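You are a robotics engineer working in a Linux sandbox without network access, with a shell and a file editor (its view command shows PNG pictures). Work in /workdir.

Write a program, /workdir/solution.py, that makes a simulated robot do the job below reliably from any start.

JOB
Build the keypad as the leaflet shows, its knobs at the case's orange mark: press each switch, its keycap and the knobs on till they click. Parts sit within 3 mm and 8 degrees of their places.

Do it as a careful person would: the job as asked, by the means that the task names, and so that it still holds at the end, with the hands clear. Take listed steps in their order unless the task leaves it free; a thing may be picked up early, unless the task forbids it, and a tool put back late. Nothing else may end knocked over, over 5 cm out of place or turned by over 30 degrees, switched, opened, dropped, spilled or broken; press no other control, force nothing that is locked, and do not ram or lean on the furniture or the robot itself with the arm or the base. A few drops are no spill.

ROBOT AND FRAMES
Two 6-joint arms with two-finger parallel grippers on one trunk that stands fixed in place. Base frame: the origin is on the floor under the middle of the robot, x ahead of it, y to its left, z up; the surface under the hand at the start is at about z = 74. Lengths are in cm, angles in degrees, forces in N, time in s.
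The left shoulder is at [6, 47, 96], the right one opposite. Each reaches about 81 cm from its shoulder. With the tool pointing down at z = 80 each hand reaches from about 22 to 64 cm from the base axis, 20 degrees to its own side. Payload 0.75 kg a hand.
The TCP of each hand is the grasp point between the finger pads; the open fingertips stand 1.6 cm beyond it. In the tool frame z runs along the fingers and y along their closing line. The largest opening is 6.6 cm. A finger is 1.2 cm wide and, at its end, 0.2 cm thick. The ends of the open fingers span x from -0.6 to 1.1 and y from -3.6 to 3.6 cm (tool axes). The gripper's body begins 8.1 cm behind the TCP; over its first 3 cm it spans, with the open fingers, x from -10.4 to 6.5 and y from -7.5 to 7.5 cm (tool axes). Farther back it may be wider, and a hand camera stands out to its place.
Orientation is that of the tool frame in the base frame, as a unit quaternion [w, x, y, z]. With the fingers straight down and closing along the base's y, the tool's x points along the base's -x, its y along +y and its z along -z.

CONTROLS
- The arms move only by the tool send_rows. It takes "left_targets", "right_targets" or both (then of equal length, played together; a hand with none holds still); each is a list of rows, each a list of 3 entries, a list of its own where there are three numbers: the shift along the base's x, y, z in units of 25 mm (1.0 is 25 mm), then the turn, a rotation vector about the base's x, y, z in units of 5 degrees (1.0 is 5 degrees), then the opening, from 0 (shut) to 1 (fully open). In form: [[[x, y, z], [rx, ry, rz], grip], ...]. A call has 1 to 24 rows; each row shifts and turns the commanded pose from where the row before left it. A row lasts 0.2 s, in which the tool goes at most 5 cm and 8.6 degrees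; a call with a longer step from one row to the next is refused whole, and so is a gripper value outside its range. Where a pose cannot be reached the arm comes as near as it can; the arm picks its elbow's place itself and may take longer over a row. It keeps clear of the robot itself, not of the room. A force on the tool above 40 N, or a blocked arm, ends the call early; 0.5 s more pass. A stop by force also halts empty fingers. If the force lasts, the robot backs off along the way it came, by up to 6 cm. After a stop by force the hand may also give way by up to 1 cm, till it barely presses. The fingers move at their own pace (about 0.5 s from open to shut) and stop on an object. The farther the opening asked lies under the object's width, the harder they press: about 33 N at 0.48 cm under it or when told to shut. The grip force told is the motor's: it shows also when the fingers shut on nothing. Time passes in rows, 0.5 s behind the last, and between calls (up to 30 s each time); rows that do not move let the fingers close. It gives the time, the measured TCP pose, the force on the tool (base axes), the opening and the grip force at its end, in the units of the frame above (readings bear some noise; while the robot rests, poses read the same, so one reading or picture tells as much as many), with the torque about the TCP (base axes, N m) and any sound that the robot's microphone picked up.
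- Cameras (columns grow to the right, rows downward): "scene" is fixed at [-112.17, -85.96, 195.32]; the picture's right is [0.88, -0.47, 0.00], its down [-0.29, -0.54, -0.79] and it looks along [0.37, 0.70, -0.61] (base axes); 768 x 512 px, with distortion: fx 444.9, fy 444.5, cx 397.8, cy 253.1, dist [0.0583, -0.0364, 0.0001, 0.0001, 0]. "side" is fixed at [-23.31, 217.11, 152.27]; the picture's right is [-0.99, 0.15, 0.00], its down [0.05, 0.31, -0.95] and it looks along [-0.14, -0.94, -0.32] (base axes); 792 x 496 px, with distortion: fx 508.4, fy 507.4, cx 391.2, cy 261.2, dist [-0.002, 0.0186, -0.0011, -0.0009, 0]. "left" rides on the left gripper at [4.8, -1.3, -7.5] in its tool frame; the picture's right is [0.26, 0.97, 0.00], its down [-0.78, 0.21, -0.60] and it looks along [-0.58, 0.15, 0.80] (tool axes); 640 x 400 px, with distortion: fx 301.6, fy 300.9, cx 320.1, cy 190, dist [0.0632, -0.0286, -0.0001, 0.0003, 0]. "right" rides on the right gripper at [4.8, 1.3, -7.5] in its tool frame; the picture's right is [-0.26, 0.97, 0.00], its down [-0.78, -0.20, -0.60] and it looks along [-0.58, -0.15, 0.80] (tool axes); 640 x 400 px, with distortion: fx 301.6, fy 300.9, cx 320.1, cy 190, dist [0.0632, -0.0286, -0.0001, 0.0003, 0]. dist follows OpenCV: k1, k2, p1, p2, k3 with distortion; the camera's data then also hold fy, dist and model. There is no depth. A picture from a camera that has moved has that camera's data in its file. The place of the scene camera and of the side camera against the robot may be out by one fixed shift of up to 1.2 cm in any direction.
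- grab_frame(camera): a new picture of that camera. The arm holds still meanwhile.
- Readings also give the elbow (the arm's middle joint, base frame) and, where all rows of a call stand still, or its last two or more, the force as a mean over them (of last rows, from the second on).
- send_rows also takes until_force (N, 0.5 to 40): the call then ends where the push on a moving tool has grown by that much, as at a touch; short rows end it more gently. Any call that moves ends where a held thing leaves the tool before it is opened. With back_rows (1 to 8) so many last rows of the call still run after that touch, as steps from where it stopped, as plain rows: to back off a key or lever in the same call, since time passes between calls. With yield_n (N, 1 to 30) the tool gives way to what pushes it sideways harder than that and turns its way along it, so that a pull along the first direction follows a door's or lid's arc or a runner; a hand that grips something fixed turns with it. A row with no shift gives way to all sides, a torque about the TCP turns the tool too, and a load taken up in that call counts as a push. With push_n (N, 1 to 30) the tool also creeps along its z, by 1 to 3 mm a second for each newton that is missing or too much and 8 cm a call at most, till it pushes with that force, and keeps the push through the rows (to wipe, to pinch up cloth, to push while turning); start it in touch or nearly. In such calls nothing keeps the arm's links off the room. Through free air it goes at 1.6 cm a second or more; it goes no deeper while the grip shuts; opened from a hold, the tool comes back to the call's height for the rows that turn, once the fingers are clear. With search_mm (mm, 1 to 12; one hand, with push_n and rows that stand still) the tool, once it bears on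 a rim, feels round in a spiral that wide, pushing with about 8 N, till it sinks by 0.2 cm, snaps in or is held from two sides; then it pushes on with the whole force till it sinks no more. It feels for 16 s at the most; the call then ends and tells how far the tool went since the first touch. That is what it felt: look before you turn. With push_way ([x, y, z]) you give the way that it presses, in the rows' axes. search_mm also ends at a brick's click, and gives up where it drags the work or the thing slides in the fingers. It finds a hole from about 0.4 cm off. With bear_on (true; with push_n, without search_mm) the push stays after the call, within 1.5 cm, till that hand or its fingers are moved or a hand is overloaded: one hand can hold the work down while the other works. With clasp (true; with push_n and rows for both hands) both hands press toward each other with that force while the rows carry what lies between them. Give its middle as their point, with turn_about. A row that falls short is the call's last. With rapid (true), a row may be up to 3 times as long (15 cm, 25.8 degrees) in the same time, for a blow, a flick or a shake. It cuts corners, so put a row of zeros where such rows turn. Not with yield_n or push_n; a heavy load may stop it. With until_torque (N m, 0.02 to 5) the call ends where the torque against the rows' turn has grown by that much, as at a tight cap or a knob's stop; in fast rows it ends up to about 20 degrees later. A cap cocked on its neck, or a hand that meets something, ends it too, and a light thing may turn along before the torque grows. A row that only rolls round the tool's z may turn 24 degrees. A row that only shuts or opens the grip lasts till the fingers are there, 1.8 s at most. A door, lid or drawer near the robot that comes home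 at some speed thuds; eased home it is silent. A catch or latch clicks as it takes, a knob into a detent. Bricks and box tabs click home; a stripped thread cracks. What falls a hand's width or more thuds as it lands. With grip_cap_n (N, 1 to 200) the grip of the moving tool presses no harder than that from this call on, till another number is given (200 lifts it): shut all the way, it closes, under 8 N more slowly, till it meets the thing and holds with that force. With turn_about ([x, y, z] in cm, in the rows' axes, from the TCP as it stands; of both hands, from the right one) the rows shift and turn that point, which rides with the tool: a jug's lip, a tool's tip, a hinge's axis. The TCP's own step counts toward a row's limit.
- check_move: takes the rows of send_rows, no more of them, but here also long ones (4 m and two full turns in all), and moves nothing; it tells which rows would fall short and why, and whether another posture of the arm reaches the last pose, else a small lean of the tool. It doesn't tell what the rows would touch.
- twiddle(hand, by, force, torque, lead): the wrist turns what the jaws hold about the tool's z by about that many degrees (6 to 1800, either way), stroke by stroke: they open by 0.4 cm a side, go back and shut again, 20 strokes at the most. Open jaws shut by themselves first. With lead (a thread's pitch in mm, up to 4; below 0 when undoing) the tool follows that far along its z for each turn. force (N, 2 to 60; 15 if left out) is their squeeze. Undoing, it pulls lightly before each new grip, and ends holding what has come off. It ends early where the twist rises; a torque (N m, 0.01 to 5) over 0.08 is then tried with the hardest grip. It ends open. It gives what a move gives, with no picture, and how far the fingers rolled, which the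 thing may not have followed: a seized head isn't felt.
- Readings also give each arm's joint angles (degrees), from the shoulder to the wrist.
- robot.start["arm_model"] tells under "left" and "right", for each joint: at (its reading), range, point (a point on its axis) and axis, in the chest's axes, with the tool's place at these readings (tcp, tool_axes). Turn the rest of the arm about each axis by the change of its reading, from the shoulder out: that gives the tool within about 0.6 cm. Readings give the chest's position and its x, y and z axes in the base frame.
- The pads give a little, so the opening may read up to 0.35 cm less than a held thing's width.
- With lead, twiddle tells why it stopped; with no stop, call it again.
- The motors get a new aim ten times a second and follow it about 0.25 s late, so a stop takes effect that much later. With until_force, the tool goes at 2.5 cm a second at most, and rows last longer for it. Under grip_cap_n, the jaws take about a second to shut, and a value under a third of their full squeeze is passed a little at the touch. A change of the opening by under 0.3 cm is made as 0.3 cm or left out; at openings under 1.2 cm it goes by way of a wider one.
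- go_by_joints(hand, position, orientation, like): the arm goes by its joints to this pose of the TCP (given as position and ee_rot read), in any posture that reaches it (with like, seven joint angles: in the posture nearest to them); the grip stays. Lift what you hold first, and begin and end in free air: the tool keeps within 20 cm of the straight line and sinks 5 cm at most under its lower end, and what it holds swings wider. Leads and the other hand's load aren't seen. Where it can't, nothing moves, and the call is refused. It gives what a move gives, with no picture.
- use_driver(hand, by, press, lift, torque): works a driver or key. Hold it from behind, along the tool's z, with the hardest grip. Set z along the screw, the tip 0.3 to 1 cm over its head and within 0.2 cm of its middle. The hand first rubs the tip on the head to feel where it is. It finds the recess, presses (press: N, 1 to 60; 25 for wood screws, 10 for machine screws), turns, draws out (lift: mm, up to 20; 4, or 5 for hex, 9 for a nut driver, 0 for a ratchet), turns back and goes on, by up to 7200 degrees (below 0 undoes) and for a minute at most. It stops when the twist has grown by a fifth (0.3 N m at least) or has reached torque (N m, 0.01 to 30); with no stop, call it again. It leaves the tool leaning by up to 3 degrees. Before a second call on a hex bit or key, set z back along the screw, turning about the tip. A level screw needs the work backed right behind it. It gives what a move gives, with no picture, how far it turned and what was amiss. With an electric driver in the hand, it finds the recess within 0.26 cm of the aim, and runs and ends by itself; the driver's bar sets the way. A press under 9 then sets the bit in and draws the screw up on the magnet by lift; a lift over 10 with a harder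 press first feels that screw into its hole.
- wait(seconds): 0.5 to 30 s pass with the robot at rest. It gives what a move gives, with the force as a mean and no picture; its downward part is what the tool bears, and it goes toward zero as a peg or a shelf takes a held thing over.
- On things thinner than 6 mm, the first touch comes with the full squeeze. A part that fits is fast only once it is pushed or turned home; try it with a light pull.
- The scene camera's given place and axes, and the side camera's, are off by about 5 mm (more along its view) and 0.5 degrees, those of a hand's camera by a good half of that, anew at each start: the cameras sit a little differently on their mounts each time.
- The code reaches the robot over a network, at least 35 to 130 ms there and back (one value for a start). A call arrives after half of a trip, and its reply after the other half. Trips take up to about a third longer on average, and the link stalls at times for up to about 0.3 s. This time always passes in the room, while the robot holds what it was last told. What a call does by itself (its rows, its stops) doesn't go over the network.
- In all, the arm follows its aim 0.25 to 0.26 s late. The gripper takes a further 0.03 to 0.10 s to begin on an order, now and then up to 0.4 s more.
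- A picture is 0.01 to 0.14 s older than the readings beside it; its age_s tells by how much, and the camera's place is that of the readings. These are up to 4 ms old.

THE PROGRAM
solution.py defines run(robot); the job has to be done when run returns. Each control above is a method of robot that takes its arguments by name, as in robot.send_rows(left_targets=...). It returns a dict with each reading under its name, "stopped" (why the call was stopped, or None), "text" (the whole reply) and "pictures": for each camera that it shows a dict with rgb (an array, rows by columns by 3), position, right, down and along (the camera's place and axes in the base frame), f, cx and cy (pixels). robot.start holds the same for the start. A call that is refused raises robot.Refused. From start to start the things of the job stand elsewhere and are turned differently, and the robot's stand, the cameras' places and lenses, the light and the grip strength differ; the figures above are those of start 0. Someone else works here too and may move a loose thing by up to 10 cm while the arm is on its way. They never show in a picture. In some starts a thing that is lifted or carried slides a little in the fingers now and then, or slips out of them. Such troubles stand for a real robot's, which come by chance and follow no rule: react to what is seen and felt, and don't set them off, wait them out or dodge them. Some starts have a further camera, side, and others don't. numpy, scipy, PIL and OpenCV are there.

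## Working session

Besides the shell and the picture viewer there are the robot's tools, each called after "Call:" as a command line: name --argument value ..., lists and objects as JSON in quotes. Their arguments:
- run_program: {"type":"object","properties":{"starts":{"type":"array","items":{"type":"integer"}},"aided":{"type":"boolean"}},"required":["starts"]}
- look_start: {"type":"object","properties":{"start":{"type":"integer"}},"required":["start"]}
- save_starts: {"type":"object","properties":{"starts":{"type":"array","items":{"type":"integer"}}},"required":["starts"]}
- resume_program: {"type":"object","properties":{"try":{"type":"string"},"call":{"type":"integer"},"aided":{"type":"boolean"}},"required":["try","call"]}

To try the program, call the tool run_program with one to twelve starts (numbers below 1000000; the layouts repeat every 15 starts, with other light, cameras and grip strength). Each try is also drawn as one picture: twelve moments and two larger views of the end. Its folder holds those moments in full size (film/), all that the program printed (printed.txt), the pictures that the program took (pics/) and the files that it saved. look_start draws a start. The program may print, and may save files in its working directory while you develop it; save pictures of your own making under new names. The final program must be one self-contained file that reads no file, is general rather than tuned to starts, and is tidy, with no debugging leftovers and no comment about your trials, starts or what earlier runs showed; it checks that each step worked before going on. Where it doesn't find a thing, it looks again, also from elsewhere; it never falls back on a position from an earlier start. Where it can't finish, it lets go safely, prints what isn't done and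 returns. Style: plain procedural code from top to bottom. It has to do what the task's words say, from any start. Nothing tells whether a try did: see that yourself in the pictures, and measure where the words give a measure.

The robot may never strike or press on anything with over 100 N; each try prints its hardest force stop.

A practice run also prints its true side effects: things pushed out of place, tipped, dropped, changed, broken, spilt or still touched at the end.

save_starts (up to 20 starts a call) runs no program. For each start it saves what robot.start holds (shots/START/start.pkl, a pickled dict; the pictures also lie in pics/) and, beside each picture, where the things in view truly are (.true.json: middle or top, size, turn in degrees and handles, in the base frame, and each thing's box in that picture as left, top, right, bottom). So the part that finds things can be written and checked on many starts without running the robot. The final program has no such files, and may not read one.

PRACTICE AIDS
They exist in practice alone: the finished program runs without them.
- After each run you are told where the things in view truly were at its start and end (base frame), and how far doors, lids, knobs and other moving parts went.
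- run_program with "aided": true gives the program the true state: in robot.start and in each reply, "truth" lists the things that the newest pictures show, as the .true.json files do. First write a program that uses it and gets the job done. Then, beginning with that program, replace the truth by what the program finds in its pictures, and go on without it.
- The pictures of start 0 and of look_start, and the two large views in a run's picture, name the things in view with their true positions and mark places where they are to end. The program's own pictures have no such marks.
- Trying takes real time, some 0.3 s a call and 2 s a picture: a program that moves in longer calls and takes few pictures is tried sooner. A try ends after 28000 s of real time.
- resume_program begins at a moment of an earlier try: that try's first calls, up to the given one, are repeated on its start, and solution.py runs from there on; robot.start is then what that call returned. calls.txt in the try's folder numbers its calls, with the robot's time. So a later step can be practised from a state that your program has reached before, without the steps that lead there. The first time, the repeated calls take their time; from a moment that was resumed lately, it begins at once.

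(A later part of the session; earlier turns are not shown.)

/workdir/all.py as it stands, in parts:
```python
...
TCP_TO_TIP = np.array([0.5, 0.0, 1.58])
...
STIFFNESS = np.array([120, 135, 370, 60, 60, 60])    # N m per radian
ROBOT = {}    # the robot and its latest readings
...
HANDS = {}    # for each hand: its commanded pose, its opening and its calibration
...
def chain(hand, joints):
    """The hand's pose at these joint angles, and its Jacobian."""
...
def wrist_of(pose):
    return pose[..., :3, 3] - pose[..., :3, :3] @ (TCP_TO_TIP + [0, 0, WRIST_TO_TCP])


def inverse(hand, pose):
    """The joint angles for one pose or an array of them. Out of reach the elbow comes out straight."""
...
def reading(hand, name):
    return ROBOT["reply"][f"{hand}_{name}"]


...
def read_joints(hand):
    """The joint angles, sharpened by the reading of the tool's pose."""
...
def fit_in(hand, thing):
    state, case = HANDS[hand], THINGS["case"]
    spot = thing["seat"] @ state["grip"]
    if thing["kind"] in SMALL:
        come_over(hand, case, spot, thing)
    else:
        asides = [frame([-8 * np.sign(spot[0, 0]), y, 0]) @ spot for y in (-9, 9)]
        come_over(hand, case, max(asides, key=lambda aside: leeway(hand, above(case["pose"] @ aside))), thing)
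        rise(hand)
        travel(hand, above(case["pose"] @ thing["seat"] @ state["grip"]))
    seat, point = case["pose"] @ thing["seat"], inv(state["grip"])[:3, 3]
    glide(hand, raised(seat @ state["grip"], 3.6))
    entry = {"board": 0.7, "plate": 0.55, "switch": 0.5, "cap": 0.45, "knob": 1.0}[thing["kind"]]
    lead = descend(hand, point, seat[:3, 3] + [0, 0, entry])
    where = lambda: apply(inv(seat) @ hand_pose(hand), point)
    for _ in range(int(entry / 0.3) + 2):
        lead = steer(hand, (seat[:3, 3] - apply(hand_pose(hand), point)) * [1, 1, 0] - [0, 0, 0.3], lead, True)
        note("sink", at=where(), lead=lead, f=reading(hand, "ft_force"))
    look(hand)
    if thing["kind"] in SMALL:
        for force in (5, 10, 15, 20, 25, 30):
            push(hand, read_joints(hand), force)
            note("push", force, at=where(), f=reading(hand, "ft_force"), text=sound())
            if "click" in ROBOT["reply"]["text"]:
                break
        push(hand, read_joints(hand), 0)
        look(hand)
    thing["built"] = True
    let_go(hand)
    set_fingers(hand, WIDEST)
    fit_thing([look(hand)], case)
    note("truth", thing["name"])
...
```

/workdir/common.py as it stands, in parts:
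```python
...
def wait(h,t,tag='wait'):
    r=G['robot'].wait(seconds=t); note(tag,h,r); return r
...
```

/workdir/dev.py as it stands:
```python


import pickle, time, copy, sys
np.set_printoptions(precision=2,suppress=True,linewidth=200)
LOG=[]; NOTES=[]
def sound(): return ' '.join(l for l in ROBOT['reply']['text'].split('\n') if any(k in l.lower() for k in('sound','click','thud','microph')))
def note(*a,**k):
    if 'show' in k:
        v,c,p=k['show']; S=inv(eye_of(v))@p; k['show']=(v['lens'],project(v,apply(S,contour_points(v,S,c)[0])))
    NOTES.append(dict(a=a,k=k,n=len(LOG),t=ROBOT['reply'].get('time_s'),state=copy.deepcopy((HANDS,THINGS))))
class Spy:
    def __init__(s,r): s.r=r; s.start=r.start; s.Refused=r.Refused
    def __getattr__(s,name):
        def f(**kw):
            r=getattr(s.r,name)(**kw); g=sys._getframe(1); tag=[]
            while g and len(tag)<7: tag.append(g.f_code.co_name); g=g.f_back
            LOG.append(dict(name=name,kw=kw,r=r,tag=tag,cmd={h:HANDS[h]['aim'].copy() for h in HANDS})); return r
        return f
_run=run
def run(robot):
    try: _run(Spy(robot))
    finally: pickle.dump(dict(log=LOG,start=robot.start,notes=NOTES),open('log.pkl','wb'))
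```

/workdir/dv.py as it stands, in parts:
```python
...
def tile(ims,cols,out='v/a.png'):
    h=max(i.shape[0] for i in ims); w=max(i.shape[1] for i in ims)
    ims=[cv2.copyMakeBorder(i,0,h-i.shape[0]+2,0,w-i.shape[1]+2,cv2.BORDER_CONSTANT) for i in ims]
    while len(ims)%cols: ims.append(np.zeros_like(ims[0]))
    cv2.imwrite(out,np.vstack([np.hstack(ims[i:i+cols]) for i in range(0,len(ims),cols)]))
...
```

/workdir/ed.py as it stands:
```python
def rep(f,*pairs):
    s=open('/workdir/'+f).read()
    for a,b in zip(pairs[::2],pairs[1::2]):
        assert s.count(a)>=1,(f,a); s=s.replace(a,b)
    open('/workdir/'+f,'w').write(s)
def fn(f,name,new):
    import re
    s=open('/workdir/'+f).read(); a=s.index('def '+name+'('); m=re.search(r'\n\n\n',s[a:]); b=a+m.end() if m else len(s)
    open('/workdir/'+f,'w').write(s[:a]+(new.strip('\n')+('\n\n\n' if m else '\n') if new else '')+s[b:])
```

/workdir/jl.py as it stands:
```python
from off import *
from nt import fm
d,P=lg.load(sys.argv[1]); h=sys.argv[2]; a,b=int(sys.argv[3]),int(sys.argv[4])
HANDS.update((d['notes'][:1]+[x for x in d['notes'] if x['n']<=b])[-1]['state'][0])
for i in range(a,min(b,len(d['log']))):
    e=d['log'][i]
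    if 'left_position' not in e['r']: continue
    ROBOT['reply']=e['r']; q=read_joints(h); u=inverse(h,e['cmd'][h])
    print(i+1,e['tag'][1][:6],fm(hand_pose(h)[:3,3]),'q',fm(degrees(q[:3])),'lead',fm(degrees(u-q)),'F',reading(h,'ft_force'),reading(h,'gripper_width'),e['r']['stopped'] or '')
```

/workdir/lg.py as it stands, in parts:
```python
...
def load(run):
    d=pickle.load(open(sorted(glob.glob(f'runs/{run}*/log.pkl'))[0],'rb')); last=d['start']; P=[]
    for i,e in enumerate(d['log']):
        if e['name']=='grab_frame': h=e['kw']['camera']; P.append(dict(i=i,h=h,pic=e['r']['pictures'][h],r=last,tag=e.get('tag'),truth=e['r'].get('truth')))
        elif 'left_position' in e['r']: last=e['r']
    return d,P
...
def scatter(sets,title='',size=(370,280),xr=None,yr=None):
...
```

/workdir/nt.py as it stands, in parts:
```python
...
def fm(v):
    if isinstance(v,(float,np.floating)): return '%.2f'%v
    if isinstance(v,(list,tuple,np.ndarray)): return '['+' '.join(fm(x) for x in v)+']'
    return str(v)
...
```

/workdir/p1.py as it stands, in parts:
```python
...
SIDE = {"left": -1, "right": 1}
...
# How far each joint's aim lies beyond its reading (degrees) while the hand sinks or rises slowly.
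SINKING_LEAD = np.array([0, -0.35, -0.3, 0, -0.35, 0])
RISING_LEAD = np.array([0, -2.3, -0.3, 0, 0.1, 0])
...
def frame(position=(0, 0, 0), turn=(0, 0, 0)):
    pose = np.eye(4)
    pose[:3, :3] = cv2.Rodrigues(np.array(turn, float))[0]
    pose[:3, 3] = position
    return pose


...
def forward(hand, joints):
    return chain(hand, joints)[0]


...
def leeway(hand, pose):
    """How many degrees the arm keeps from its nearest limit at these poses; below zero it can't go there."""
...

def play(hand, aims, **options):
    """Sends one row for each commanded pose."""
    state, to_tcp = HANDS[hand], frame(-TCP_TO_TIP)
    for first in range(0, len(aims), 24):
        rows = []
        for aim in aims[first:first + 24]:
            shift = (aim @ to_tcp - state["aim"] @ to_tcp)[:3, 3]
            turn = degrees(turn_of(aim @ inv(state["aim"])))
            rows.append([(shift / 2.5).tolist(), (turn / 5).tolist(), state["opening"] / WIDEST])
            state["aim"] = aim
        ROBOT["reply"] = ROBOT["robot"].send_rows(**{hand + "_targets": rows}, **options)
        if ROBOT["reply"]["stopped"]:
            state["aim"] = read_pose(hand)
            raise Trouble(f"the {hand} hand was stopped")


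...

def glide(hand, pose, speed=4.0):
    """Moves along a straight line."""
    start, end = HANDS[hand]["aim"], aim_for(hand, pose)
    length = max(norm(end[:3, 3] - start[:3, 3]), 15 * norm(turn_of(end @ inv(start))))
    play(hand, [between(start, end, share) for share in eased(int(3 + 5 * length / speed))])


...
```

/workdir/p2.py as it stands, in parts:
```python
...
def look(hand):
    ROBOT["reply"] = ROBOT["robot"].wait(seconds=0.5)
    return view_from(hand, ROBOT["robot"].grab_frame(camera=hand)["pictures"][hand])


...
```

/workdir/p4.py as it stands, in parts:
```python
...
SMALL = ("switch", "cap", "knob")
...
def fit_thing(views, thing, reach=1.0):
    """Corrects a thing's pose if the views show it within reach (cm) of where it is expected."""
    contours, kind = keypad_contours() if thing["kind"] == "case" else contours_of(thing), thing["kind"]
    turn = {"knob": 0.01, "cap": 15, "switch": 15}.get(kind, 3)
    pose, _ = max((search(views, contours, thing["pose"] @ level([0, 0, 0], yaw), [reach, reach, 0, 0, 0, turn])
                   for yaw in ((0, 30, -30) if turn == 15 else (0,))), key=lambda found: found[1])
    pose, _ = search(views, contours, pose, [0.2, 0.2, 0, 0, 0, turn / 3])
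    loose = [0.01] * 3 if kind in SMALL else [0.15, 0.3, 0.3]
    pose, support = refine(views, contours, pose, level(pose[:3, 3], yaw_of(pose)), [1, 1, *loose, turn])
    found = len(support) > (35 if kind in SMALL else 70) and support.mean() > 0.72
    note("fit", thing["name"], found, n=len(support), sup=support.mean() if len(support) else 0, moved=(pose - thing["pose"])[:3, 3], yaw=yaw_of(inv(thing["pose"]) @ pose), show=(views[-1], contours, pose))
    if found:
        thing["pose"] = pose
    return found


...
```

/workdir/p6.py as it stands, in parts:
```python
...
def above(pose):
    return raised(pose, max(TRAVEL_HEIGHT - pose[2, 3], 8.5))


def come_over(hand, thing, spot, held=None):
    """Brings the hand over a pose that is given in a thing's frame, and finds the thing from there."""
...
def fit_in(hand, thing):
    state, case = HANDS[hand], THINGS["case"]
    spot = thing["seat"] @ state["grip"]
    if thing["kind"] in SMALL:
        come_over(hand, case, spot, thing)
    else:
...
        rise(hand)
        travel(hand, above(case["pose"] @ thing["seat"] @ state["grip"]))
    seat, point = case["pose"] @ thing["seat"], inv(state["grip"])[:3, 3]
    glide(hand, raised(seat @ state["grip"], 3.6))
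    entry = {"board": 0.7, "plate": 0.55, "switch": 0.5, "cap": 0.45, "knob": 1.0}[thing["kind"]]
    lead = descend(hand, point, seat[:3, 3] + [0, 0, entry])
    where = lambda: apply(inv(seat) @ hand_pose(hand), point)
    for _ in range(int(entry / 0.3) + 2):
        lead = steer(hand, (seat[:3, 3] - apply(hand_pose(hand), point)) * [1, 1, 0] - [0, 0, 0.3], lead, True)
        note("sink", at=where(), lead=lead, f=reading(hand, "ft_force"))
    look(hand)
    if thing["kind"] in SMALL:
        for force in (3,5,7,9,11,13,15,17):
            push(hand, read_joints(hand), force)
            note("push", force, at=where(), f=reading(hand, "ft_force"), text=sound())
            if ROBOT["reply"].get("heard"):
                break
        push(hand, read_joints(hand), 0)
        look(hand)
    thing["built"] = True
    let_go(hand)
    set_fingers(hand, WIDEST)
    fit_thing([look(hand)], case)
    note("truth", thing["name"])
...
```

```bash
cd /workdir; cat > t16.py <<'E'
from off import *
from nt import fm
d,P=lg.load(sys.argv[1]); h=sys.argv[2]; a,b=int(sys.argv[3]),int(sys.argv[4]); st=int(sys.argv[5]) if len(sys.argv)>5 else 1
HANDS.update(d['notes'][-1]['state'][0]); k=0
for i in range(a,min(b,len(d['log']))):
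    e=d['log'][i]
    if h+'_targets' not in e['kw']: continue
    k+=1
    if k%st: continue
    ROBOT['reply']=e['r']; q=read_joints(h); u=inverse(h,e['cmd'][h]); T,J=chain(h,q)
    F=np.array(reading(h,'ft_force')); M=np.array(reading(h,'torque'))+np.cross(-T[:3,:3]@TCP_TO_TIP/100,F)
    tau=-(J[:3].T@F/100+J[3:].T@M)
    print(i+1,e['tag'][1][:6],'q',fm(degrees(q[1:3])),'lead',fm(degrees(u-q)[:3]),'tau',fm(tau[:3]),'rest',fm(degrees(u-q-tau/STIFFNESS)))
E
python t16.py 022_start4 left 0 195 3; python - <<'E'
import lg
d,P=lg.load('022_start4')
print([(i,e['r']['taken']) for i,e in enumerate(d['log']) if 'taken' in e['r']][:3], d['log'][226]['r']['heard'])
E
```

```text
10 travel q [34.14 68.99] lead [-0.18 -2.46 0.14] tau [-0.18 0.63 4.98] rest [-0.10 -2.73 -0.63 -0.02 -3.09 0.16]
19 travel q [41.77 56.47] lead [0.14 -2.77 0.27] tau [2.02 0.70 5.41] rest [-0.83 -3.07 -0.57 0.24 -4.35 -0.09]
28 travel q [39.79 75.11] lead [-0.16 -2.47 0.04] tau [0.24 -0.73 3.80] rest [-0.27 -2.16 -0.55 0.60 -2.94 -0.32]
37 travel q [60.76 35.82] lead [-0.03 -0.53 -0.58] tau [-0.26 -2.08 -5.79] rest [0.09 0.35 0.32 0.17 4.52 -0.29]
46 travel q [0.75 115.81] lead [0.39 -1.76 0.31] tau [0.08 0.16 3.85] rest [0.36 -1.82 -0.29 -0.05 -2.39 0.28]
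94 glide q [73.01 32.24] lead [0.00 -0.72 0.37] tau [-0.39 2.08 0.80] rest [0.19 -1.60 0.25 0.44 -0.37 -0.41]
97 steer q [75.58 31.07] lead [-0.06 -0.86 0.57] tau [0.34 4.08 3.11] rest [-0.22 -2.59 0.09 0.54 -1.83 -0.34]
100 steer q [76.30 31.29] lead [-0.01 -1.34 0.92] tau [-0.73 -0.43 -2.10] rest [0.34 -1.15 1.24 0.33 0.94 -0.44]
105 slide_ q [52.85 79.59] lead [-1.19 -3.04 0.62] tau [-2.30 -2.04 3.39] rest [-0.09 -2.18 0.09 1.01 -2.36 -0.34]
108 rise q [43.94 76.57] lead [-0.00 -2.94 -0.37] tau [0.27 -4.49 -3.16] rest [-0.13 -1.03 0.12 -0.24 0.38 -0.20]
113 glide q [48.75 68.39] lead [0.27 -0.48 0.45] tau [0.20 2.42 2.01] rest [0.18 -1.51 0.14 0.08 -0.60 0.11]
118 steer q [51.98 70.82] lead [-0.03 -0.42 0.15] tau [0.03 2.04 1.32] rest [-0.05 -1.29 -0.05 0.30 -0.11 -0.29]
121 steer q [53.25 70.74] lead [0.12 -0.40 0.01] tau [0.29 1.06 -0.25] rest [-0.02 -0.85 0.05 0.23 0.48 -0.18]
126 rise q [46.95 66.96] lead [0.22 -2.90 -0.70] tau [-0.20 -3.93 -2.35] rest [0.32 -1.23 -0.34 -0.00 0.25 0.28]
129 glide q [38.06 88.19] lead [0.07 -0.44 0.79] tau [0.16 2.55 2.52] rest [-0.00 -1.53 0.40 -0.25 -1.19 0.23]
134 glide q [59.10 52.29] lead [-0.05 -0.74 1.06] tau [-0.27 3.01 2.56] rest [0.08 -2.02 0.67 0.12 -1.39 -0.08]
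137 steer q [60.45 53.97] lead [0.10 -0.57 0.62] tau [0.17 1.68 0.92] rest [0.02 -1.29 0.48 -0.09 -0.46 0.00]
140 steer q [61.31 53.96] lead [0.01 -0.86 0.45] tau [0.06 -0.46 -2.63] rest [-0.02 -0.66 0.86 0.04 1.48 -0.05]
143 steer q [61.39 53.89] lead [0.15 -0.85 0.52] tau [-0.14 -0.01 -2.08] rest [0.22 -0.85 0.84 0.06 1.22 -0.00]
148 rise q [57.22 48.57] lead [0.07 -3.50 -0.07] tau [-0.05 -4.26 -2.55] rest [0.09 -1.69 0.32 0.07 0.21 0.24]
153 travel q [62.04 34.17] lead [0.28 -1.09 0.50] tau [-0.32 -1.97 -4.24] rest [0.44 -0.26 1.16 -0.06 2.56 -0.60]
158 glide q [68.06 35.09] lead [0.13 -0.78 0.88] tau [0.32 3.44 2.85] rest [-0.02 -2.24 0.44 0.35 -1.74 -0.29]
161 steer q [70.09 36.06] lead [0.22 -0.86 0.43] tau [0.03 -2.28 -5.12] rest [0.20 0.11 1.22 0.16 3.15 -0.26]
164 steer q [70.94 35.35] lead [0.19 -1.02 1.09] tau [0.46 2.96 2.85] rest [-0.03 -2.28 0.65 0.29 -2.16 -0.33]
169 travel q [46.97 64.07] lead [0.00 -3.32 1.11] tau [-0.38 0.12 5.10] rest [0.19 -3.37 0.32 0.12 -4.44 0.37]
174 rise q [37.18 83.40] lead [0.13 -2.79 -0.18] tau [-0.28 -3.76 -2.55] rest [0.26 -1.20 0.21 -0.02 0.01 -0.06]
177 steer q [61.93 48.47] lead [0.05 -0.89 1.03] tau [-0.35 3.00 2.42] rest [0.22 -2.16 0.66 0.01 -1.22 -0.14]
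180 steer q [62.66 49.92] lead [-0.08 -0.81 0.23] tau [-0.69 -0.80 -3.33] rest [0.25 -0.47 0.75 0.22 2.33 -0.22]
183 steer q [63.52 49.79] lead [0.01 -0.62 0.31] tau [0.03 0.73 -2.29] rest [-0.00 -0.93 0.66 -0.18 1.99 -0.12]
188 set_fi q [63.64 49.70] lead [-0.09 -0.88 0.29] tau [-0.52 0.92 -0.59] rest [0.16 -1.27 0.38 0.11 0.96 -0.27]
193 rise q [59.55 41.33] lead [-0.03 -2.63 1.16] tau [0.33 -3.54 -4.43] rest [-0.19 -1.13 1.84 -0.21 1.48 -0.06]
[(5, ''), (8, ''), (11, '')] snap
```

```bash
cd /workdir; cat > t17.py <<'E'
from off import *
from nt import fm
for run in sys.argv[1:]:
  d,P=lg.load(run); print(run); HANDS.update(d['notes'][-1]['state'][0]); grp=[]
  for i,e in enumerate(d['log']):
    h='left' if 'left_targets' in e['kw'] else 'right'
    if 'descend' in e['tag']:
        ROBOT['reply']=e['r']; q=read_joints(h); u=inverse(h,e['cmd'][h]); grp.append(np.r_[degrees(q),degrees(u-q)]); hh=h
    elif grp:
        m=np.mean(grp[:4],0); print('  ',i,hh,'q',np.round(m[:6]),'lead',fm(m[6:])); grp=[]
E
python t17.py 022_start4 022_start2 021_start0 021_start4 020; python jl.py 022_start4 left 100 134 | cut -c1-130
```

```text
022_start4
   100 left q [-48.  75.  31.  17.  53. -34.] lead [0.09 -1.02 0.62 0.33 -0.84 -0.32]
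   122 left q [-29.  52.  71.   2.  59. -84.] lead [0.02 -0.41 0.02 0.20 -0.20 -0.28]
   140 left q [-59.  60.  54.   1.  67. 154.] lead [0.02 -0.65 0.66 0.02 -0.54 -0.06]
   164 left q [-31.  70.  36.   5.  77. -86.] lead [0.23 -0.86 0.50 0.43 -0.89 -0.24]
   182 left q [-58.  62.  49.  -0.  73. 155.] lead [-0.01 -0.91 0.74 -0.03 -0.45 -0.16]
   206 right q [ 15.  63.  50.   5.  64. 133.] lead [0.19 -0.61 0.19 -0.18 -0.49 0.22]
   221 right q [65. 63. 48.  6. 68. 96.] lead [0.21 -0.13 -0.70 -0.12 0.13 0.20]
022_start2
   100 left q [-43.  62.  55.  -1.  62. -31.] lead [0.05 -0.11 -0.30 0.09 -0.24 -0.11]
   122 left q [-25.  35. 103.  -3.  43. -91.] lead [-0.14 0.02 -0.04 -0.21 -0.65 -0.21]
021_start0
   99 right q [ 48.  75.  38.  12.  33. -18.] lead [-0.14 -0.23 -1.14 -0.12 0.03 0.24]
   122 left q [-22.  38.  99.  -1.  43. -85.] lead [0.00 -0.12 -0.05 -0.10 -0.09 -0.17]
021_start4
   101 left q [-48.  75.  31.  18.  53. -34.] lead [0.11 -0.98 0.51 0.28 -0.94 -0.35]
   123 left q [-30.  52.  71.   2.  59.  95.] lead [0.11 -0.42 -0.14 -0.04 -0.18 0.12]
020
   101 left q [-45.  69.  41.   7.  61. 136.] lead [-0.12 -0.54 -0.00 0.36 -0.38 -0.15]
   123 left q [-14.  44.  87.   1.  47.  87.] lead [0.10 -0.11 -0.02 -0.06 -0.44 -0.14]
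101 set_fi [53.68 0.40 74.84] q [-48.02 76.28 31.35] lead [-0.03 -1.31 0.86 0.35 -0.87 -0.45] F [6.9, -9.5, 4.3] 6.17 
102 pick [53.68 0.40 74.84] q [-48.02 76.26 31.38] lead [-0.03 -1.30 0.83 0.36 -0.86 -0.45] F [6.2, -8.2, 4.8] 6.17 
104 slide_ [43.22 0.76 74.81] q [-55.78 60.04 64.75] lead [-1.09 -3.05 0.51 -0.10 -0.23 0.23] F [9.8, -6.5, -10.3] 6.2 
105 slide_ [34.22 0.44 74.84] q [-64.28 52.85 79.59] lead [-1.19 -3.04 0.62 0.32 -0.53 -0.32] F [12.5, -12.1, -9.9] 6.2 
106 push [34.19 0.41 74.84] q [-64.27 52.84 79.55] lead [-0.01 -1.03 -0.39 0.43 -0.45 -0.28] F [-3.2, 2.8, 4.1] 6.17 
107 set_fi [34.24 0.25 74.95] q [-64.28 52.86 79.30] lead [-0.01 -1.04 -0.15 0.51 -0.41 -0.78] F [-4.8, 11.0, 2.0] 6.6 
108 rise [34.31 0.07 83.35] q [-64.27 43.94 76.57] lead [-0.00 -2.94 -0.37 0.23 -0.05 -0.21] F [-1.4, 1.7, -8.5] 6.6 
109 slide_ [34.32 0.05 83.45] q [-64.27 43.83 76.56] lead [-0.01 -2.83 -0.36 0.26 -0.05 -0.19] F [-0.4, 0.5, -7.4] 6.6 
111 rise [34.17 0.15 83.59] q [-64.27 43.75 76.15] lead [-0.00 -2.70 -0.22 0.52 -0.25 -0.23] F [-1.0, 2.8, -7.0] 6.6 
112 travel [48.88 22.07 85.78] q [-29.73 44.46 66.26] lead [0.39 -0.43 -0.61 -0.10 0.33 -0.28] F [-13.1, 5.8, -0.9] 6.6 
113 glide [49.24 21.94 81.04] q [-29.62 48.75 68.39] lead [0.27 -0.48 0.45 0.01 -0.32 0.02] F [2.8, -1.8, 4.7] 6.6 
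114 come_o [49.23 21.96 80.99] q [-29.60 48.78 68.42] lead [0.26 -0.51 0.41 0.00 -0.29 0.02] F [1.7, -1.4, 3.7] 6.6 
116 glide [49.20 21.99 79.21] q [-29.51 50.36 69.33] lead [0.24 -0.50 0.34 0.13 -0.17 -0.01] F [3.9, -2.7, 4.8] 5.0 
117 steer [49.03 22.38 78.05] q [-29.23 50.94 70.77] lead [0.14 -0.27 0.02 0.14 -0.09 -0.11] F [3.0, -3.0, 4.6] 5.0 
118 steer [49.04 22.38 77.14] q [-29.20 51.98 70.82] lead [-0.03 -0.42 0.15 0.21 -0.15 -0.34] F [1.5, -0.8, 4.3] 5.0 
119 steer [48.96 22.41 76.54] q [-29.21 52.65 70.85] lead [-0.03 -0.50 0.09 0.22 -0.28 -0.35] F [-6.2, 3.5, 4.3] 5.0 
120 steer [48.89 22.43 76.21] q [-29.23 53.05 70.84] lead [0.01 -0.47 -0.18 0.24 -0.29 -0.33] F [-6.5, 4.0, 4.9] 5.0 
121 steer [49.00 22.36 76.07] q [-29.24 53.25 70.74] lead [0.12 -0.40 0.01 0.25 -0.29 -0.21] F [-2.2, 0.6, 3.7] 5.0 
122 steer [48.97 22.39 75.81] q [-29.22 53.54 70.76] lead [0.13 -0.45 -0.17 0.26 -0.18 -0.19] F [-3.6, 1.8, 3.7] 5.0 
123 set_fi [49.00 22.41 75.81] q [-29.22 53.55 70.74] lead [0.13 -0.46 -0.15 0.16 -0.17 -0.21] F [-10.6, 5.4, 1.7] 3.92 
124 pick [49.01 22.41 75.80] q [-29.22 53.60 70.67] lead [0.13 -0.51 -0.08 0.16 -0.21 -0.22] F [-8.9, 4.8, 3.1] 3.92 
126 rise [48.96 22.19 83.29] q [-29.44 46.95 66.96] lead [0.22 -2.90 -0.70 -0.09 0.38 0.26] F [-1.0, 1.1, -8.4] 3.92 
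127 travel [37.93 14.65 84.59] q [-45.41 38.74 78.70] lead [0.04 -2.84 0.93 -0.05 -0.73 0.47] F [12.2, -11.7, -2.9] 3.92 
128 travel [31.97 12.16 84.75] q [-52.98 34.50 85.51] lead [0.01 -2.44 0.42 -0.11 -0.15 0.04] F [6.1, -7.8, -4.5] 3.92 
129 glide [32.22 11.80 80.89] q [-53.04 38.06 88.19] lead [0.07 -0.44 0.79 -0.24 -0.72 0.23] F [2.2, -3.5, 5.4] 3.92 
130 come_o [32.20 11.82 80.85] q [-53.05 38.11 88.20] lead [0.08 -0.50 0.78 -0.23 -0.73 0.23] F [1.7, -1.9, 3.6] 3.92 
132 rise [32.08 11.75 83.70] q [-53.25 35.23 86.63] lead [0.20 -2.48 -0.65 -0.14 0.45 0.38] F [-0.5, 1.1, -8.7] 3.92 
133 travel [34.39 0.27 85.80] q [-58.51 54.23 48.59] lead [-0.10 -0.84 0.21 0.06 -0.33 -0.46] F [-11.5, 19.4, -1.3] 3.92 
134 glide [34.55 -0.02 79.34] q [-58.56 59.10 52.29] lead [-0.05 -0.74 1.06 -0.04 -0.77 -0.12] F [3.2, -4.1, 4.8] 3.92 
```

```bash
cd /workdir; cat > t18.py <<'E'
from off import *
from nt import fm
ims=[]
for run,h in (('022_start4','left'),('022_start4','right'),('020','left')):
  d,P=lg.load(run); HANDS.update(d['notes'][-1]['state'][0]); R=[]
  for i,e in enumerate(d['log']):
    if 'left_position' not in e['r'] or e['r']['stopped']: continue
    if h+'_targets' not in e['kw'] and h+'_targets' not in d['log'][i-1]['kw']: continue
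    ROBOT['reply']=e['r']; q=read_joints(h); u=inverse(h,e['cmd'][h]); T,J=chain(h,q); w=wrist_of(T)
    Jw=J[:3]+np.cross(J[3:].T,w-T[:3,3]).T; F=np.array(e['r'].get(h+'_mean force',reading(h,'ft_force')))
    R.append(np.r_[i,-Jw[:,:3].T@F/100,degrees(u-q)[:3],degrees(q)])
  R=np.array(R)
  for j in range(3): ims.append(lg.scatter([(r[:,1+j],r[:,4+j]) for r in np.array_split(R,3)],f'{run} {h} j{j}'))
  ims.append(lg.scatter([(np.arange(len(R)),R[:,4+j]-degrees(R[:,1+j]/STIFFNESS[j])) for j in range(3)],'rest'))
tile(ims,4)
E
python t18.py
```

```text
(no output)
```

View /workdir/v/a.png

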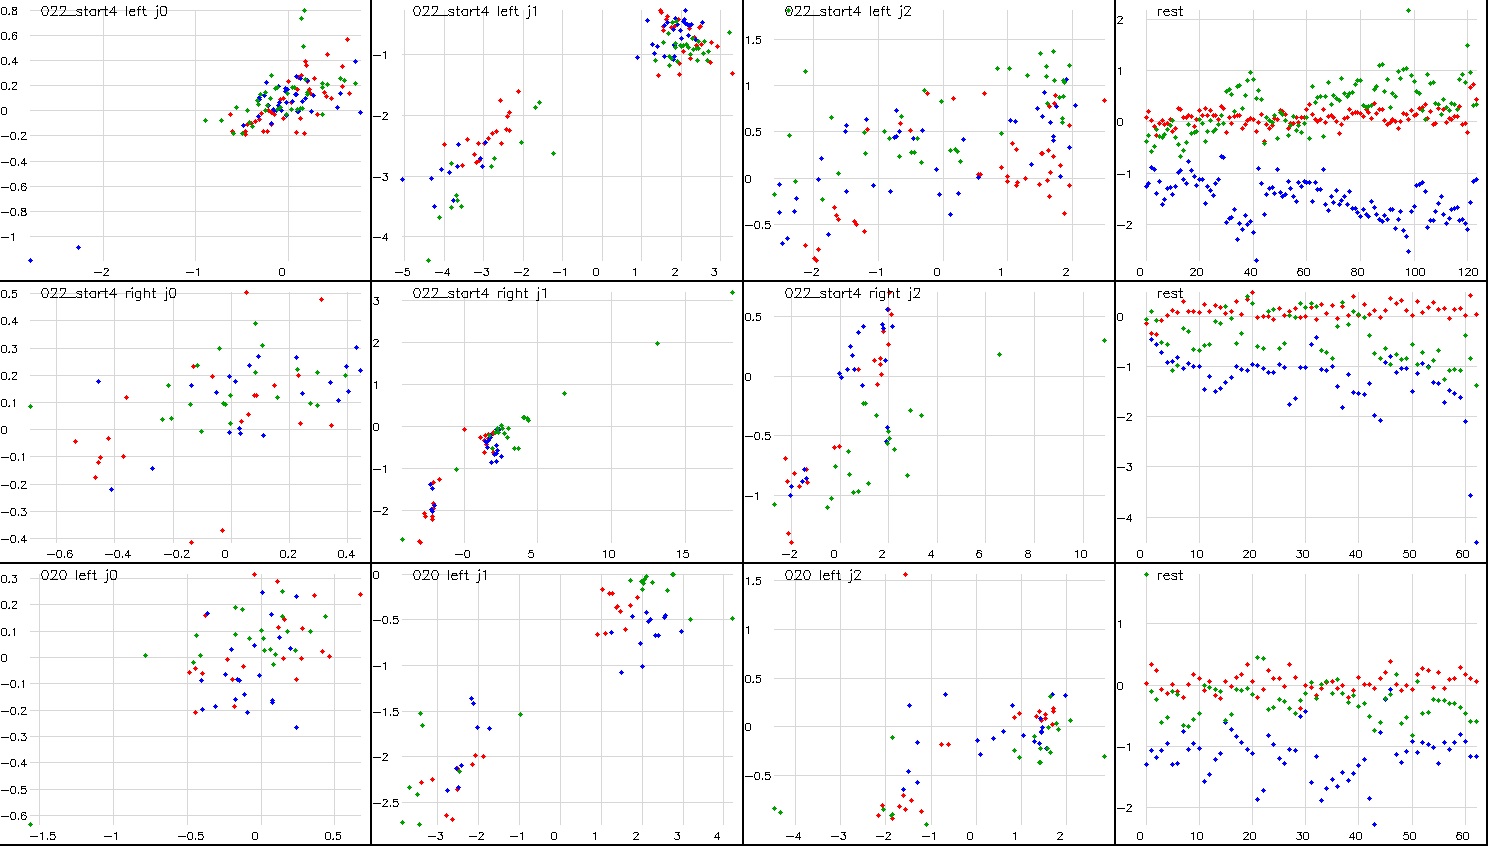

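```bash
cd /workdir; python - <<'E'
from ed import *
rep('p1.py','''SINKING_LEAD = np''','''RESTING_LEAD = np.array([0, -1.2, -0.3, 0, 0, 0])
SINKING_LEAD = np''',
'''def glide(''','''def settle(hand):
    """Lets the arm come to rest. The motors' torques then tell how far their aims truly lie from the joints."""
    ROBOT["reply"] = ROBOT["robot"].wait(seconds=0.5)
    joints, aim = read_joints(hand), HANDS[hand]["aim"]
    aimed = joints + radians(RESTING_LEAD) + np.r_[arm_torques(hand), 0, 0, 0] / STIFFNESS
    HANDS[hand]["aim"] = frame(wrist_of(forward(hand, aimed)) - wrist_of(aim)) @ aim


def glide(''',
'''def play(''','''def arm_torques(hand):
    """What waist, shoulder and elbow bear beyond the arm's weight (N m), friction included."""
    pose, jacobian = chain(hand, read_joints(hand))
    levers = jacobian[:3, :3].T + np.cross(jacobian[3:, :3].T, wrist_of(pose) - pose[:3, 3])
    return -levers @ ROBOT["reply"].get(f"{hand}_mean force", reading(hand, "ft_force")) / 100


def play(''')
rep('p2.py','''    ROBOT["reply"] = ROBOT["robot"].wait(seconds=0.5)
''','''    settle(hand)
''')
rep('p6.py','''        asides = [frame([-8 * np.sign(spot[0, 0]), y, 0]) @ spot for y in (-9, 9)]
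        come_over(hand, case, max(asides, key=lambda aside: leeway(hand, above(case["pose"] @ aside))), thing)
''','''        asides = [frame([-x * np.sign(spot[0, 0]), y, 0]) @ spot for x, y in ((8, -9), (8, 9), (-1, 5 * SIDE[hand] * np.sign(spot[1, 1])), (-1, -5 * SIDE[hand] * np.sign(spot[1, 1])))]
        come_over(hand, case, max(asides, key=lambda aside: min(leeway(hand, above(case["pose"] @ aside)), 2)), thing)
''','(5, 10, 15, 20, 25, 30)','(3,5,7,9,11,13,15,17)','"click" in ROBOT["reply"]["text"]','ROBOT["reply"].get("heard")')
rep('p4.py','(35 if kind in SMALL else 70)','35')
rep('dev.py',"return ' '.join(l for l in ROBOT['reply']['text'].split('\\n') if any(k in l.lower() for k in('sound','click','thud','microph')))","return ROBOT['reply'].get('heard') or ''",
"            LOG.append(dict(name=name,kw=kw,r=r,tag=tag,cmd={h:HANDS[h]['aim'].copy() for h in HANDS})); return r",
"""            LOG.append(dict(name=name,kw=kw,r=r,tag=tag,cmd={h:HANDS[h]['aim'].copy() for h in HANDS}))
            if r.get('heard') or r.get('stopped'): note('EVENT',tag[1],r.get('heard'),r.get('stopped'))
            return r""")
E
sh mk
```

```text
(no output)
```

Call:
run_program --starts '[2,4]' --aided true

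```text
start 2: the program ran to its end; ended at 674 s after 421 calls; force stops 0; side effects: none; picture: runs/023_start2/film.png
truly, at the start (base frame, cm): keypad case middle [45.5, 9.4, 75.1], turned 164.0 degrees; keypad board middle [39.2, 29.9, 76.7], turned -117.0 degrees; switch plate middle [46.3, 26.3, 76.0], turned -117.0 degrees; red key switch middle [62.4, -20.8, 75.6], turned -83.0 degrees; yellow key switch middle [61.2, -10.1, 75.6], turned -83.0 degrees; green key switch middle [62.8, -24.4, 75.6], turned -83.0 degrees; blue key switch middle [61.6, -13.7, 75.6], turned -83.0 degrees; purple key switch middle [62.0, -17.3, 75.6], turned -83.0 degrees; red keycap middle [46.4, -10.8, 74.5], turned 117.0 degrees; yellow keycap middle [40.6, -14.3, 74.5], turned 93.0 degrees; green keycap middle [55.0, -1.7, 74.5], turned 137.0 degrees; blue keycap middle [53.4, -34.9, 74.5], turned 6.0 degrees; purple keycap middle [52.7, -18.2, 74.5], turned -65.0 degrees; brass knob middle [47.4, -5.9, 74.8], turned -122.0 degrees; brass knob middle [29.5, -14.1, 74.8], turned 138.0 degrees; plate rest middle [42.8, 28.1, 74.9], turned -117.0 degrees
truly, at the end (base frame, cm): keypad case middle [32.5, 0.6, 75.1], turned 128.0 degrees; keypad board middle [32.4, 0.6, 76.4], turned 128.0 degrees; switch plate middle [32.5, 0.6, 75.9], turned 128.0 degrees; red key switch middle [37.0, -5.2, 76.5], turned 38.0 degrees; yellow key switch middle [35.7, -3.5, 76.5], turned 38.0 degrees; green key switch middle [62.7, -24.5, 75.6], turned -84.0 degrees; blue key switch middle [61.5, -13.7, 75.6], turned -84.0 degrees; purple key switch middle [61.9, -17.3, 75.6], turned -84.0 degrees; red keycap middle [37.0, -5.2, 77.6], turned 128.0 degrees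; yellow keycap middle [35.7, -3.5, 77.6], turned -52.0 degrees; green keycap middle [55.0, -1.7, 74.5], turned 137.0 degrees; blue keycap middle [53.4, -34.9, 74.5], turned 6.0 degrees; purple keycap middle [52.7, -18.2, 74.5], turned -65.0 degrees; brass knob middle [47.4, -5.9, 74.8], turned -122.0 degrees; brass knob middle [29.7, 4.1, 77.2], turned 117.0 degrees; plate rest middle [42.8, 28.1, 74.9], turned -117.0 degrees

start 4: the program crashed; ended at 590 s after 357 calls; force stops 0; side effects: pad keycap yellow is still touched; pad keycap yellow does not stay where it was left; picture: runs/023_start4/film.png
truly, at the start (base frame, cm): keypad case middle [53.2, 1.1, 75.1], turned -19.0 degrees; keypad board middle [48.3, 23.0, 76.7], turned -123.0 degrees; switch plate middle [55.0, 18.7, 76.0], turned -123.0 degrees; red key switch middle [59.7, -30.2, 75.6], turned -117.0 degrees; yellow key switch middle [64.5, -20.5, 75.6], turned -117.0 degrees; green key switch middle [58.1, -33.4, 75.6], turned -117.0 degrees; blue key switch middle [62.9, -23.8, 75.6], turned -117.0 degrees; purple key switch middle [61.3, -27.0, 75.6], turned -117.0 degrees; red keycap middle [48.5, -16.0, 74.5], turned -86.0 degrees; yellow keycap middle [35.3, -28.2, 74.5], turned 108.0 degrees; green keycap middle [48.0, -9.1, 74.5], turned 176.0 degrees; blue keycap middle [41.8, -38.0, 74.5], turned -159.0 degrees; purple keycap middle [43.2, -31.1, 74.5], turned -116.0 degrees; brass knob middle [48.4, -22.3, 74.8], turned -107.0 degrees; brass knob middle [41.7, -26.6, 74.8], turned -143.0 degrees; switch holder middle [61.3, -27.0, 74.4], turned -117.0 degrees
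truly, at the end (base frame, cm): keypad case middle [32.1, -0.5, 75.1], turned -20.0 degrees; keypad board middle [32.1, -0.5, 76.4], turned -20.0 degrees; switch plate middle [32.1, -0.5, 75.9], turned -20.0 degrees; red key switch middle [25.1, 2.1, 76.5], turned 70.0 degrees; yellow key switch middle [27.2, 1.3, 76.5], turned -20.0 degrees; green key switch middle [58.0, -33.4, 75.6], turned -117.0 degrees; blue key switch middle [62.9, -23.8, 75.6], turned -117.0 degrees; purple key switch middle [61.3, -27.0, 75.6], turned -117.0 degrees; red keycap middle [25.1, 2.1, 77.6], turned 71.0 degrees; yellow keycap middle [28.3, 3.6, 82.6], turned 61.0 degrees; green keycap middle [48.0, -9.1, 74.5], turned 176.0 degrees; blue keycap middle [41.8, -38.0, 74.5], turned -159.0 degrees; purple keycap middle [43.2, -31.1, 74.5], turned -116.0 degrees; brass knob middle [48.4, -22.3, 74.8], turned -107.0 degrees; brass knob middle [41.7, -26.6, 74.8], turned -143.0 degrees; gold thumb nut middle [46.0, 60.0, 74.6], turned -90.0 degrees
Traceback (most recent call last):
  File "solution.py", line 1082, in run
    try: _run(Spy(robot))
         ~~~~^^^^^^^^^^^^
  File "solution.py", line 1059, in run
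    fit_in(hand, thing)
    ~~~~~~^^^^^^^^^^^^^
  File "solution.py", line 1010, in fit_in
    come_over(hand, case, spot, thing)
    ~~~~~~~~~^^^^^^^^^^^^^^^^^^^^^^^^^
  File "solution.py", line 937, in come_over
    raise Trouble(f"the {thing['name']} isn't where it was")
<run_path>.Trouble: the case isn't where it was
```

```bash
cd /workdir; python nt.py 023_start2 'desc|sink|push|EVENT|truth|grip' 24 | sed 's/lead=[-0-9.]* //' | cut -c1-150
```

```text
#26 c122 descend left miss=[-0.11 0.04 -0.09] lead=-0.57
#27 c123 grip board width=3.92 lean=0.00
#31 c139 descend left miss=[-0.00 -0.02 -0.06] lead=-0.30
#32 c140 sink at=[0.00 -0.01 0.61] f=[-2.90 5.60 5.00]
#33 c141 sink at=[-0.07 0.00 0.52] f=[-3.30 6.80 7.10]
#34 c142 sink at=[-0.07 -0.00 0.48] f=[-3.60 7.10 5.80]
#35 c143 sink at=[-0.05 0.00 0.31] f=[-8.30 12.90 4.30]
#37 c150 truth board case [32.50 0.60] 128 [0.00 -0.00 75.50 77.20] yaw 0 tilt 0 
#40 c162 descend left miss=[-0.07 0.01 -0.07] lead=-0.40
#41 c163 grip plate width=3.92 lean=0.00
#45 c179 descend left miss=[0.06 -0.03 0.27] lead=0.19
#46 c180 sink at=[-0.03 0.01 0.15] f=[0.00 -1.10 5.90]
#47 c181 sink at=[-0.03 -0.00 0.13] f=[-0.40 -0.20 9.70]
#48 c182 sink at=[-0.04 -0.00 0.13] f=[-7.50 11.10 9.30]
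#50 c189 truth plate case [32.50 0.60] 128 [0.06 0.08 75.70 76.20] yaw 0 tilt 0 
#53 c202 descend right miss=[-0.03 0.02 0.13] lead=-0.11
#54 c203 grip red switch width=1.45 lean=-15.00
#58 c218 descend right miss=[0.07 -0.03 0.03] lead=-0.16
#59 c219 sink at=[0.03 0.00 0.25] f=[-2.30 -2.60 5.80]
#60 c220 sink at=[0.05 0.01 0.02] f=[-2.60 -2.50 5.70]
#61 c221 sink at=[0.06 -0.02 0.00] f=[-5.50 -5.80 10.70]
#62 c224 push 3 at=[0.04 -0.01 0.01] f=[0.70 0.50 2.80]
#63 c225 push 5 at=[0.01 0.07 0.01] f=[0.30 0.90 5.10]
#64 c226 push 7 at=[-0.01 0.08 0.01] f=[-4.80 -3.00 7.40]
#65 c227 push 9 at=[-0.05 0.10 0.01] f=[-5.20 -3.30 8.80]
#66 c228 push 11 at=[-0.06 0.10 0.01] f=[-5.60 -2.20 11.60]
#67 c229 push 13 at=[-0.07 0.10 -0.00] f=[4.50 6.10 18.10]
#68 c230 push 15 at=[-0.06 0.10 0.00] f=[4.40 6.20 21.00]
#69 c231 push 17 at=[-0.07 0.10 0.00] f=[1.20 2.70 23.00]
#71 c239 truth red switch case [32.50 0.60] 128 [-7.34 0.02 75.60 77.40] yaw -90 tilt 0 
#74 c252 descend right miss=[-0.07 -0.06 -0.09] lead=-0.18
#75 c253 grip yellow switch width=1.43 lean=-27.00
#79 c268 descend right miss=[0.01 0.01 -0.02] lead=-0.30
#80 c269 sink at=[-0.02 0.02 0.26] f=[0.40 0.40 4.60]
#81 c270 sink at=[0.00 0.02 -0.01] f=[-0.20 0.10 6.10]
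#82 c271 sink at=[0.04 -0.02 -0.06] f=[-3.70 -3.50 7.80]
#83 c274 push 3 at=[0.07 -0.03 -0.05] f=[1.70 2.80 5.50]
#84 c275 push 5 at=[0.04 -0.01 -0.05] f=[2.80 2.00 9.70]
#85 c276 push 7 at=[-0.01 0.02 -0.09] f=[-4.80 -2.60 9.50]
#86 c277 push 9 at=[-0.02 0.03 -0.09] f=[-4.10 -1.20 13.40]
#87 c278 push 11 at=[-0.03 0.02 -0.10] f=[2.30 3.90 15.70]
#88 c279 push 13 at=[-0.04 0.03 -0.11] f=[1.90 4.60 18.40]
#89 c280 push 15 at=[-0.04 0.03 -0.11] f=[-0.70 1.20 22.60]
#90 c281 EVENT push snap None 
#91 c281 push 17 at=[-0.02 0.02 -0.14] f=[-9.20 -5.70 24.90] text=snap
#92 c282 EVENT push pop None 
#94 c289 truth yellow switch case [32.50 0.60] 128 [-5.20 0.00 75.60 77.40] yaw -90 tilt 0 
#97 c301 descend right miss=[-0.00 0.01 -0.04] lead=-0.36
#98 c302 grip red cap width=1.76 lean=0.00
#102 c316 descend right miss=[0.02 0.05 0.10] lead=-0.22
#103 c317 sink at=[0.02 -0.05 0.18] f=[-1.10 -1.60 6.40]
#104 c318 sink at=[0.02 -0.09 0.16] f=[-3.10 -4.30 9.10]
#105 c319 sink at=[0.03 -0.10 0.16] f=[-3.90 -5.60 8.00]
#106 c322 push 3 at=[0.03 -0.08 0.17] f=[-4.40 -5.60 4.40]
#107 c323 push 5 at=[0.01 0.00 0.18] f=[-9.10 -12.50 6.90]
#108 c324 push 7 at=[-0.01 0.02 0.16] f=[-2.40 -3.60 8.90]
#109 c325 EVENT push snap None 
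#110 c325 push 9 at=[-0.04 0.06 0.07] f=[-2.30 -2.40 11.50] text=snap
#112 c333 truth red cap case [32.50 0.60] 128 [-7.42 0.09 77.00 78.10] yaw 0 tilt 0 
#115 c345 descend right miss=[0.09 0.00 0.09] lead=-0.18
#116 c346 grip yellow cap width=1.76 lean=0.00
#120 c360 descend right miss=[0.12 0.00 0.06] lead=-0.00
#121 c361 sink at=[0.06 0.01 0.22] f=[-1.80 -2.10 7.00]
#122 c362 sink at=[0.08 -0.03 0.21] f=[-4.00 -4.60 8.70]
#123 c363 sink at=[0.08 -0.07 0.21] f=[-6.20 -9.00 7.50]
#124 c366 push 3 at=[0.09 -0.05 0.22] f=[-6.00 -8.70 4.70]
#125 c367 push 5 at=[0.08 -0.04 0.20] f=[-0.40 0.20 8.30]
#126 c368 push 7 at=[0.02 -0.01 0.20] f=[-3.50 -3.90 10.30]
#127 c369 EVENT push snap None 
#128 c369 push 9 at=[0.03 0.03 0.10] f=[0.40 0.70 12.30] text=snap
#130 c377 truth yellow cap case [32.50 0.60] 128 [-5.14 0.08 77.00 78.10] yaw -180 tilt 0 
#133 c389 descend right miss=[0.00 0.04 0.04] lead=-0.28
#134 c390 grip inner knob width=1.89 lean=-3.00
#138 c404 descend right miss=[-0.09 -0.15 -0.19] lead=-0.43
#139 c405 sink at=[0.12 -0.21 1.09] f=[2.30 1.80 4.50]
#140 c406 sink at=[0.05 -0.04 0.72] f=[-2.40 -4.00 4.30]
#141 c407 sink at=[0.07 -0.10 0.68] f=[1.80 3.00 5.80]
#142 c408 sink at=[0.01 -0.03 0.52] f=[-1.60 -3.70 3.20]
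#143 c409 sink at=[-0.03 0.02 0.28] f=[-7.90 -13.80 4.10]
#144 c412 push 3 at=[-0.03 0.01 0.07] f=[-6.90 -14.00 4.40]
#145 c413 EVENT push snap None 
#146 c413 push 5 at=[-0.02 -0.03 -0.05] f=[-6.10 -13.10 7.70] text=snap
#148 c421 truth inner knob case [32.50 0.60] 128 [-14.30 -7.74 74.00 75.60] yaw 110 tilt 0 [4.48 0.05 76.40 78.00] yaw -11 tilt 0 
```

```bash
cd /workdir; python nt.py 023_start4 'desc|push|EVENT|truth|grip|fit case' 24 | sed 's/lead=[-0-9.]* //' | cut -c1-150;  python lg.py 023_start2 "[-17,-16,-15,-10,-9,-8,-7,-6,-5,-4,-3,-1]" "(120,0,520,300)" 4
```

```text
#26 c121 descend left miss=[0.07 0.01 0.04] lead=-0.22
#27 c122 grip board width=3.90 lean=0.00
#30 c129 fit case True n=65 sup=1.00 moved=[-0.02 0.00 -0.00] yaw=-0.14
#31 c138 descend left miss=[0.02 -0.02 -0.05] lead=-0.23
#36 c149 fit case True n=246 sup=0.99 moved=[0.02 -0.03 -0.01] yaw=0.04
#37 c149 truth board case [32.80 1.00] -30 [0.00 0.00 75.50 77.20] yaw 0 tilt 0 
#40 c161 descend left miss=[-0.12 0.10 -0.21] lead=-0.39
#41 c162 grip plate width=3.92 lean=3.00
#44 c170 fit case True n=223 sup=0.95 moved=[0.05 0.01 -0.08] yaw=-0.10
#45 c179 descend left miss=[0.02 -0.08 0.09] lead=0.05
#49 c189 fit case True n=400 sup=0.97 moved=[0.06 0.02 -0.01] yaw=0.04
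#50 c189 truth plate case [32.80 1.00] -30 [0.00 0.00 75.70 76.20] yaw 0 tilt 0 
#53 c202 descend right miss=[-0.02 -0.06 -0.06] lead=-0.50
#54 c203 grip red switch width=1.35 lean=-6.00
#57 c211 fit case True n=398 sup=0.95 moved=[0.10 -0.10 0.08] yaw=-0.17
#58 c218 descend right miss=[0.02 -0.05 -0.11] lead=-0.43
#62 c224 push 3 at=[-0.03 0.03 0.22] f=[7.00 16.40 2.30]
#63 c225 push 5 at=[-0.01 -0.17 0.24] f=[4.10 8.70 3.40]
#64 c226 push 7 at=[-0.01 -0.27 0.24] f=[3.60 10.30 4.20]
#65 c227 push 9 at=[-0.01 -0.33 0.22] f=[0.30 0.60 7.70]
#66 c228 push 11 at=[0.02 -0.36 0.17] f=[-4.90 -8.20 10.30]
#67 c229 push 13 at=[0.02 -0.35 0.15] f=[6.50 16.60 14.60]
#68 c230 push 15 at=[0.02 -0.35 0.14] f=[-2.90 -3.70 16.10]
#69 c231 EVENT push snap None 
#70 c231 push 17 at=[-0.01 -0.35 0.09] f=[-3.90 -4.60 16.20] text=snap
#71 c239 fit case True n=538 sup=0.98 moved=[-0.13 -0.19 0.05] yaw=1.69
#72 c239 truth red switch case [32.70 0.80] -29 [-7.43 -0.00 75.50 77.30] yaw 90 tilt 0 
#75 c251 descend right miss=[0.18 0.10 0.56] lead=0.20
#76 c252 grip yellow switch width=1.45 lean=-24.00
#79 c259 fit case True n=347 sup=0.99 moved=[-0.01 0.00 -0.03] yaw=-0.04
#80 c266 descend right miss=[0.10 0.10 -0.08] lead=-0.03
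#84 c272 push 3 at=[-0.03 -0.19 0.60] f=[-4.50 -4.20 2.00]
#85 c273 push 5 at=[0.01 -0.32 0.57] f=[-7.10 -8.40 4.10]
#86 c274 push 7 at=[0.04 -0.47 0.56] f=[-6.00 -6.00 6.70]
#87 c275 push 9 at=[0.04 -0.53 0.54] f=[-9.20 -12.10 10.30]
#88 c276 push 11 at=[0.04 -0.54 0.52] f=[-8.90 -9.00 12.50]
#89 c277 push 13 at=[0.05 -0.54 0.51] f=[-8.30 -8.50 16.10]
#90 c278 push 15 at=[0.04 -0.53 0.48] f=[-9.60 -10.60 19.00]
#91 c279 push 17 at=[0.03 -0.52 0.47] f=[-2.20 -2.30 21.90]
#92 c287 fit case True n=488 sup=0.99 moved=[-0.01 0.04 0.07] yaw=0.17
#93 c287 truth yellow switch case [32.70 0.80] -29 [-5.24 -0.04 75.50 77.80] yaw -1 tilt 24 
#96 c300 descend right miss=[0.06 0.06 -0.03] lead=-0.28
#97 c301 grip red cap width=1.73 lean=-6.00
#100 c309 fit case True n=394 sup=0.95 moved=[0.00 -0.02 -0.05] yaw=-0.03
#101 c316 descend right miss=[-0.02 0.00 0.16] lead=-0.15
#104 c319 EVENT steer snap None 
#106 c322 push 3 at=[0.01 -0.36 0.19] f=[-2.00 -2.60 -3.40]
#107 c323 push 5 at=[0.03 -0.84 0.21] f=[-2.40 -3.90 -1.40]
#108 c324 push 7 at=[0.03 -1.21 0.22] f=[-1.80 -1.30 1.00]
#109 c325 push 9 at=[0.05 -1.50 0.22] f=[3.80 7.50 1.70]
#110 c326 push 11 at=[0.09 -1.86 0.16] f=[-5.50 -10.70 4.00]
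#111 c327 push 13 at=[0.10 -2.00 0.14] f=[3.50 8.20 7.00]
#112 c328 push 15 at=[0.15 -2.15 0.08] f=[-3.40 -4.30 8.70]
#113 c329 push 17 at=[0.15 -2.18 0.07] f=[1.20 4.90 11.50]
#114 c330 EVENT push pop None 
#115 c337 fit case False n=470 sup=0.44 moved=[-0.36 -0.84 -0.09] yaw=3.87
#116 c337 truth red cap case [32.10 -0.50] -20 [-7.47 0.05 77.00 78.10] yaw 91 tilt 0 
#119 c349 descend right miss=[0.01 0.02 -0.02] lead=-0.56
#120 c350 grip yellow cap width=1.73 lean=-3.00
#123 c357 fit case False n=273 sup=0.57 moved=[-0.41 -0.81 -0.05] yaw=3.67
```

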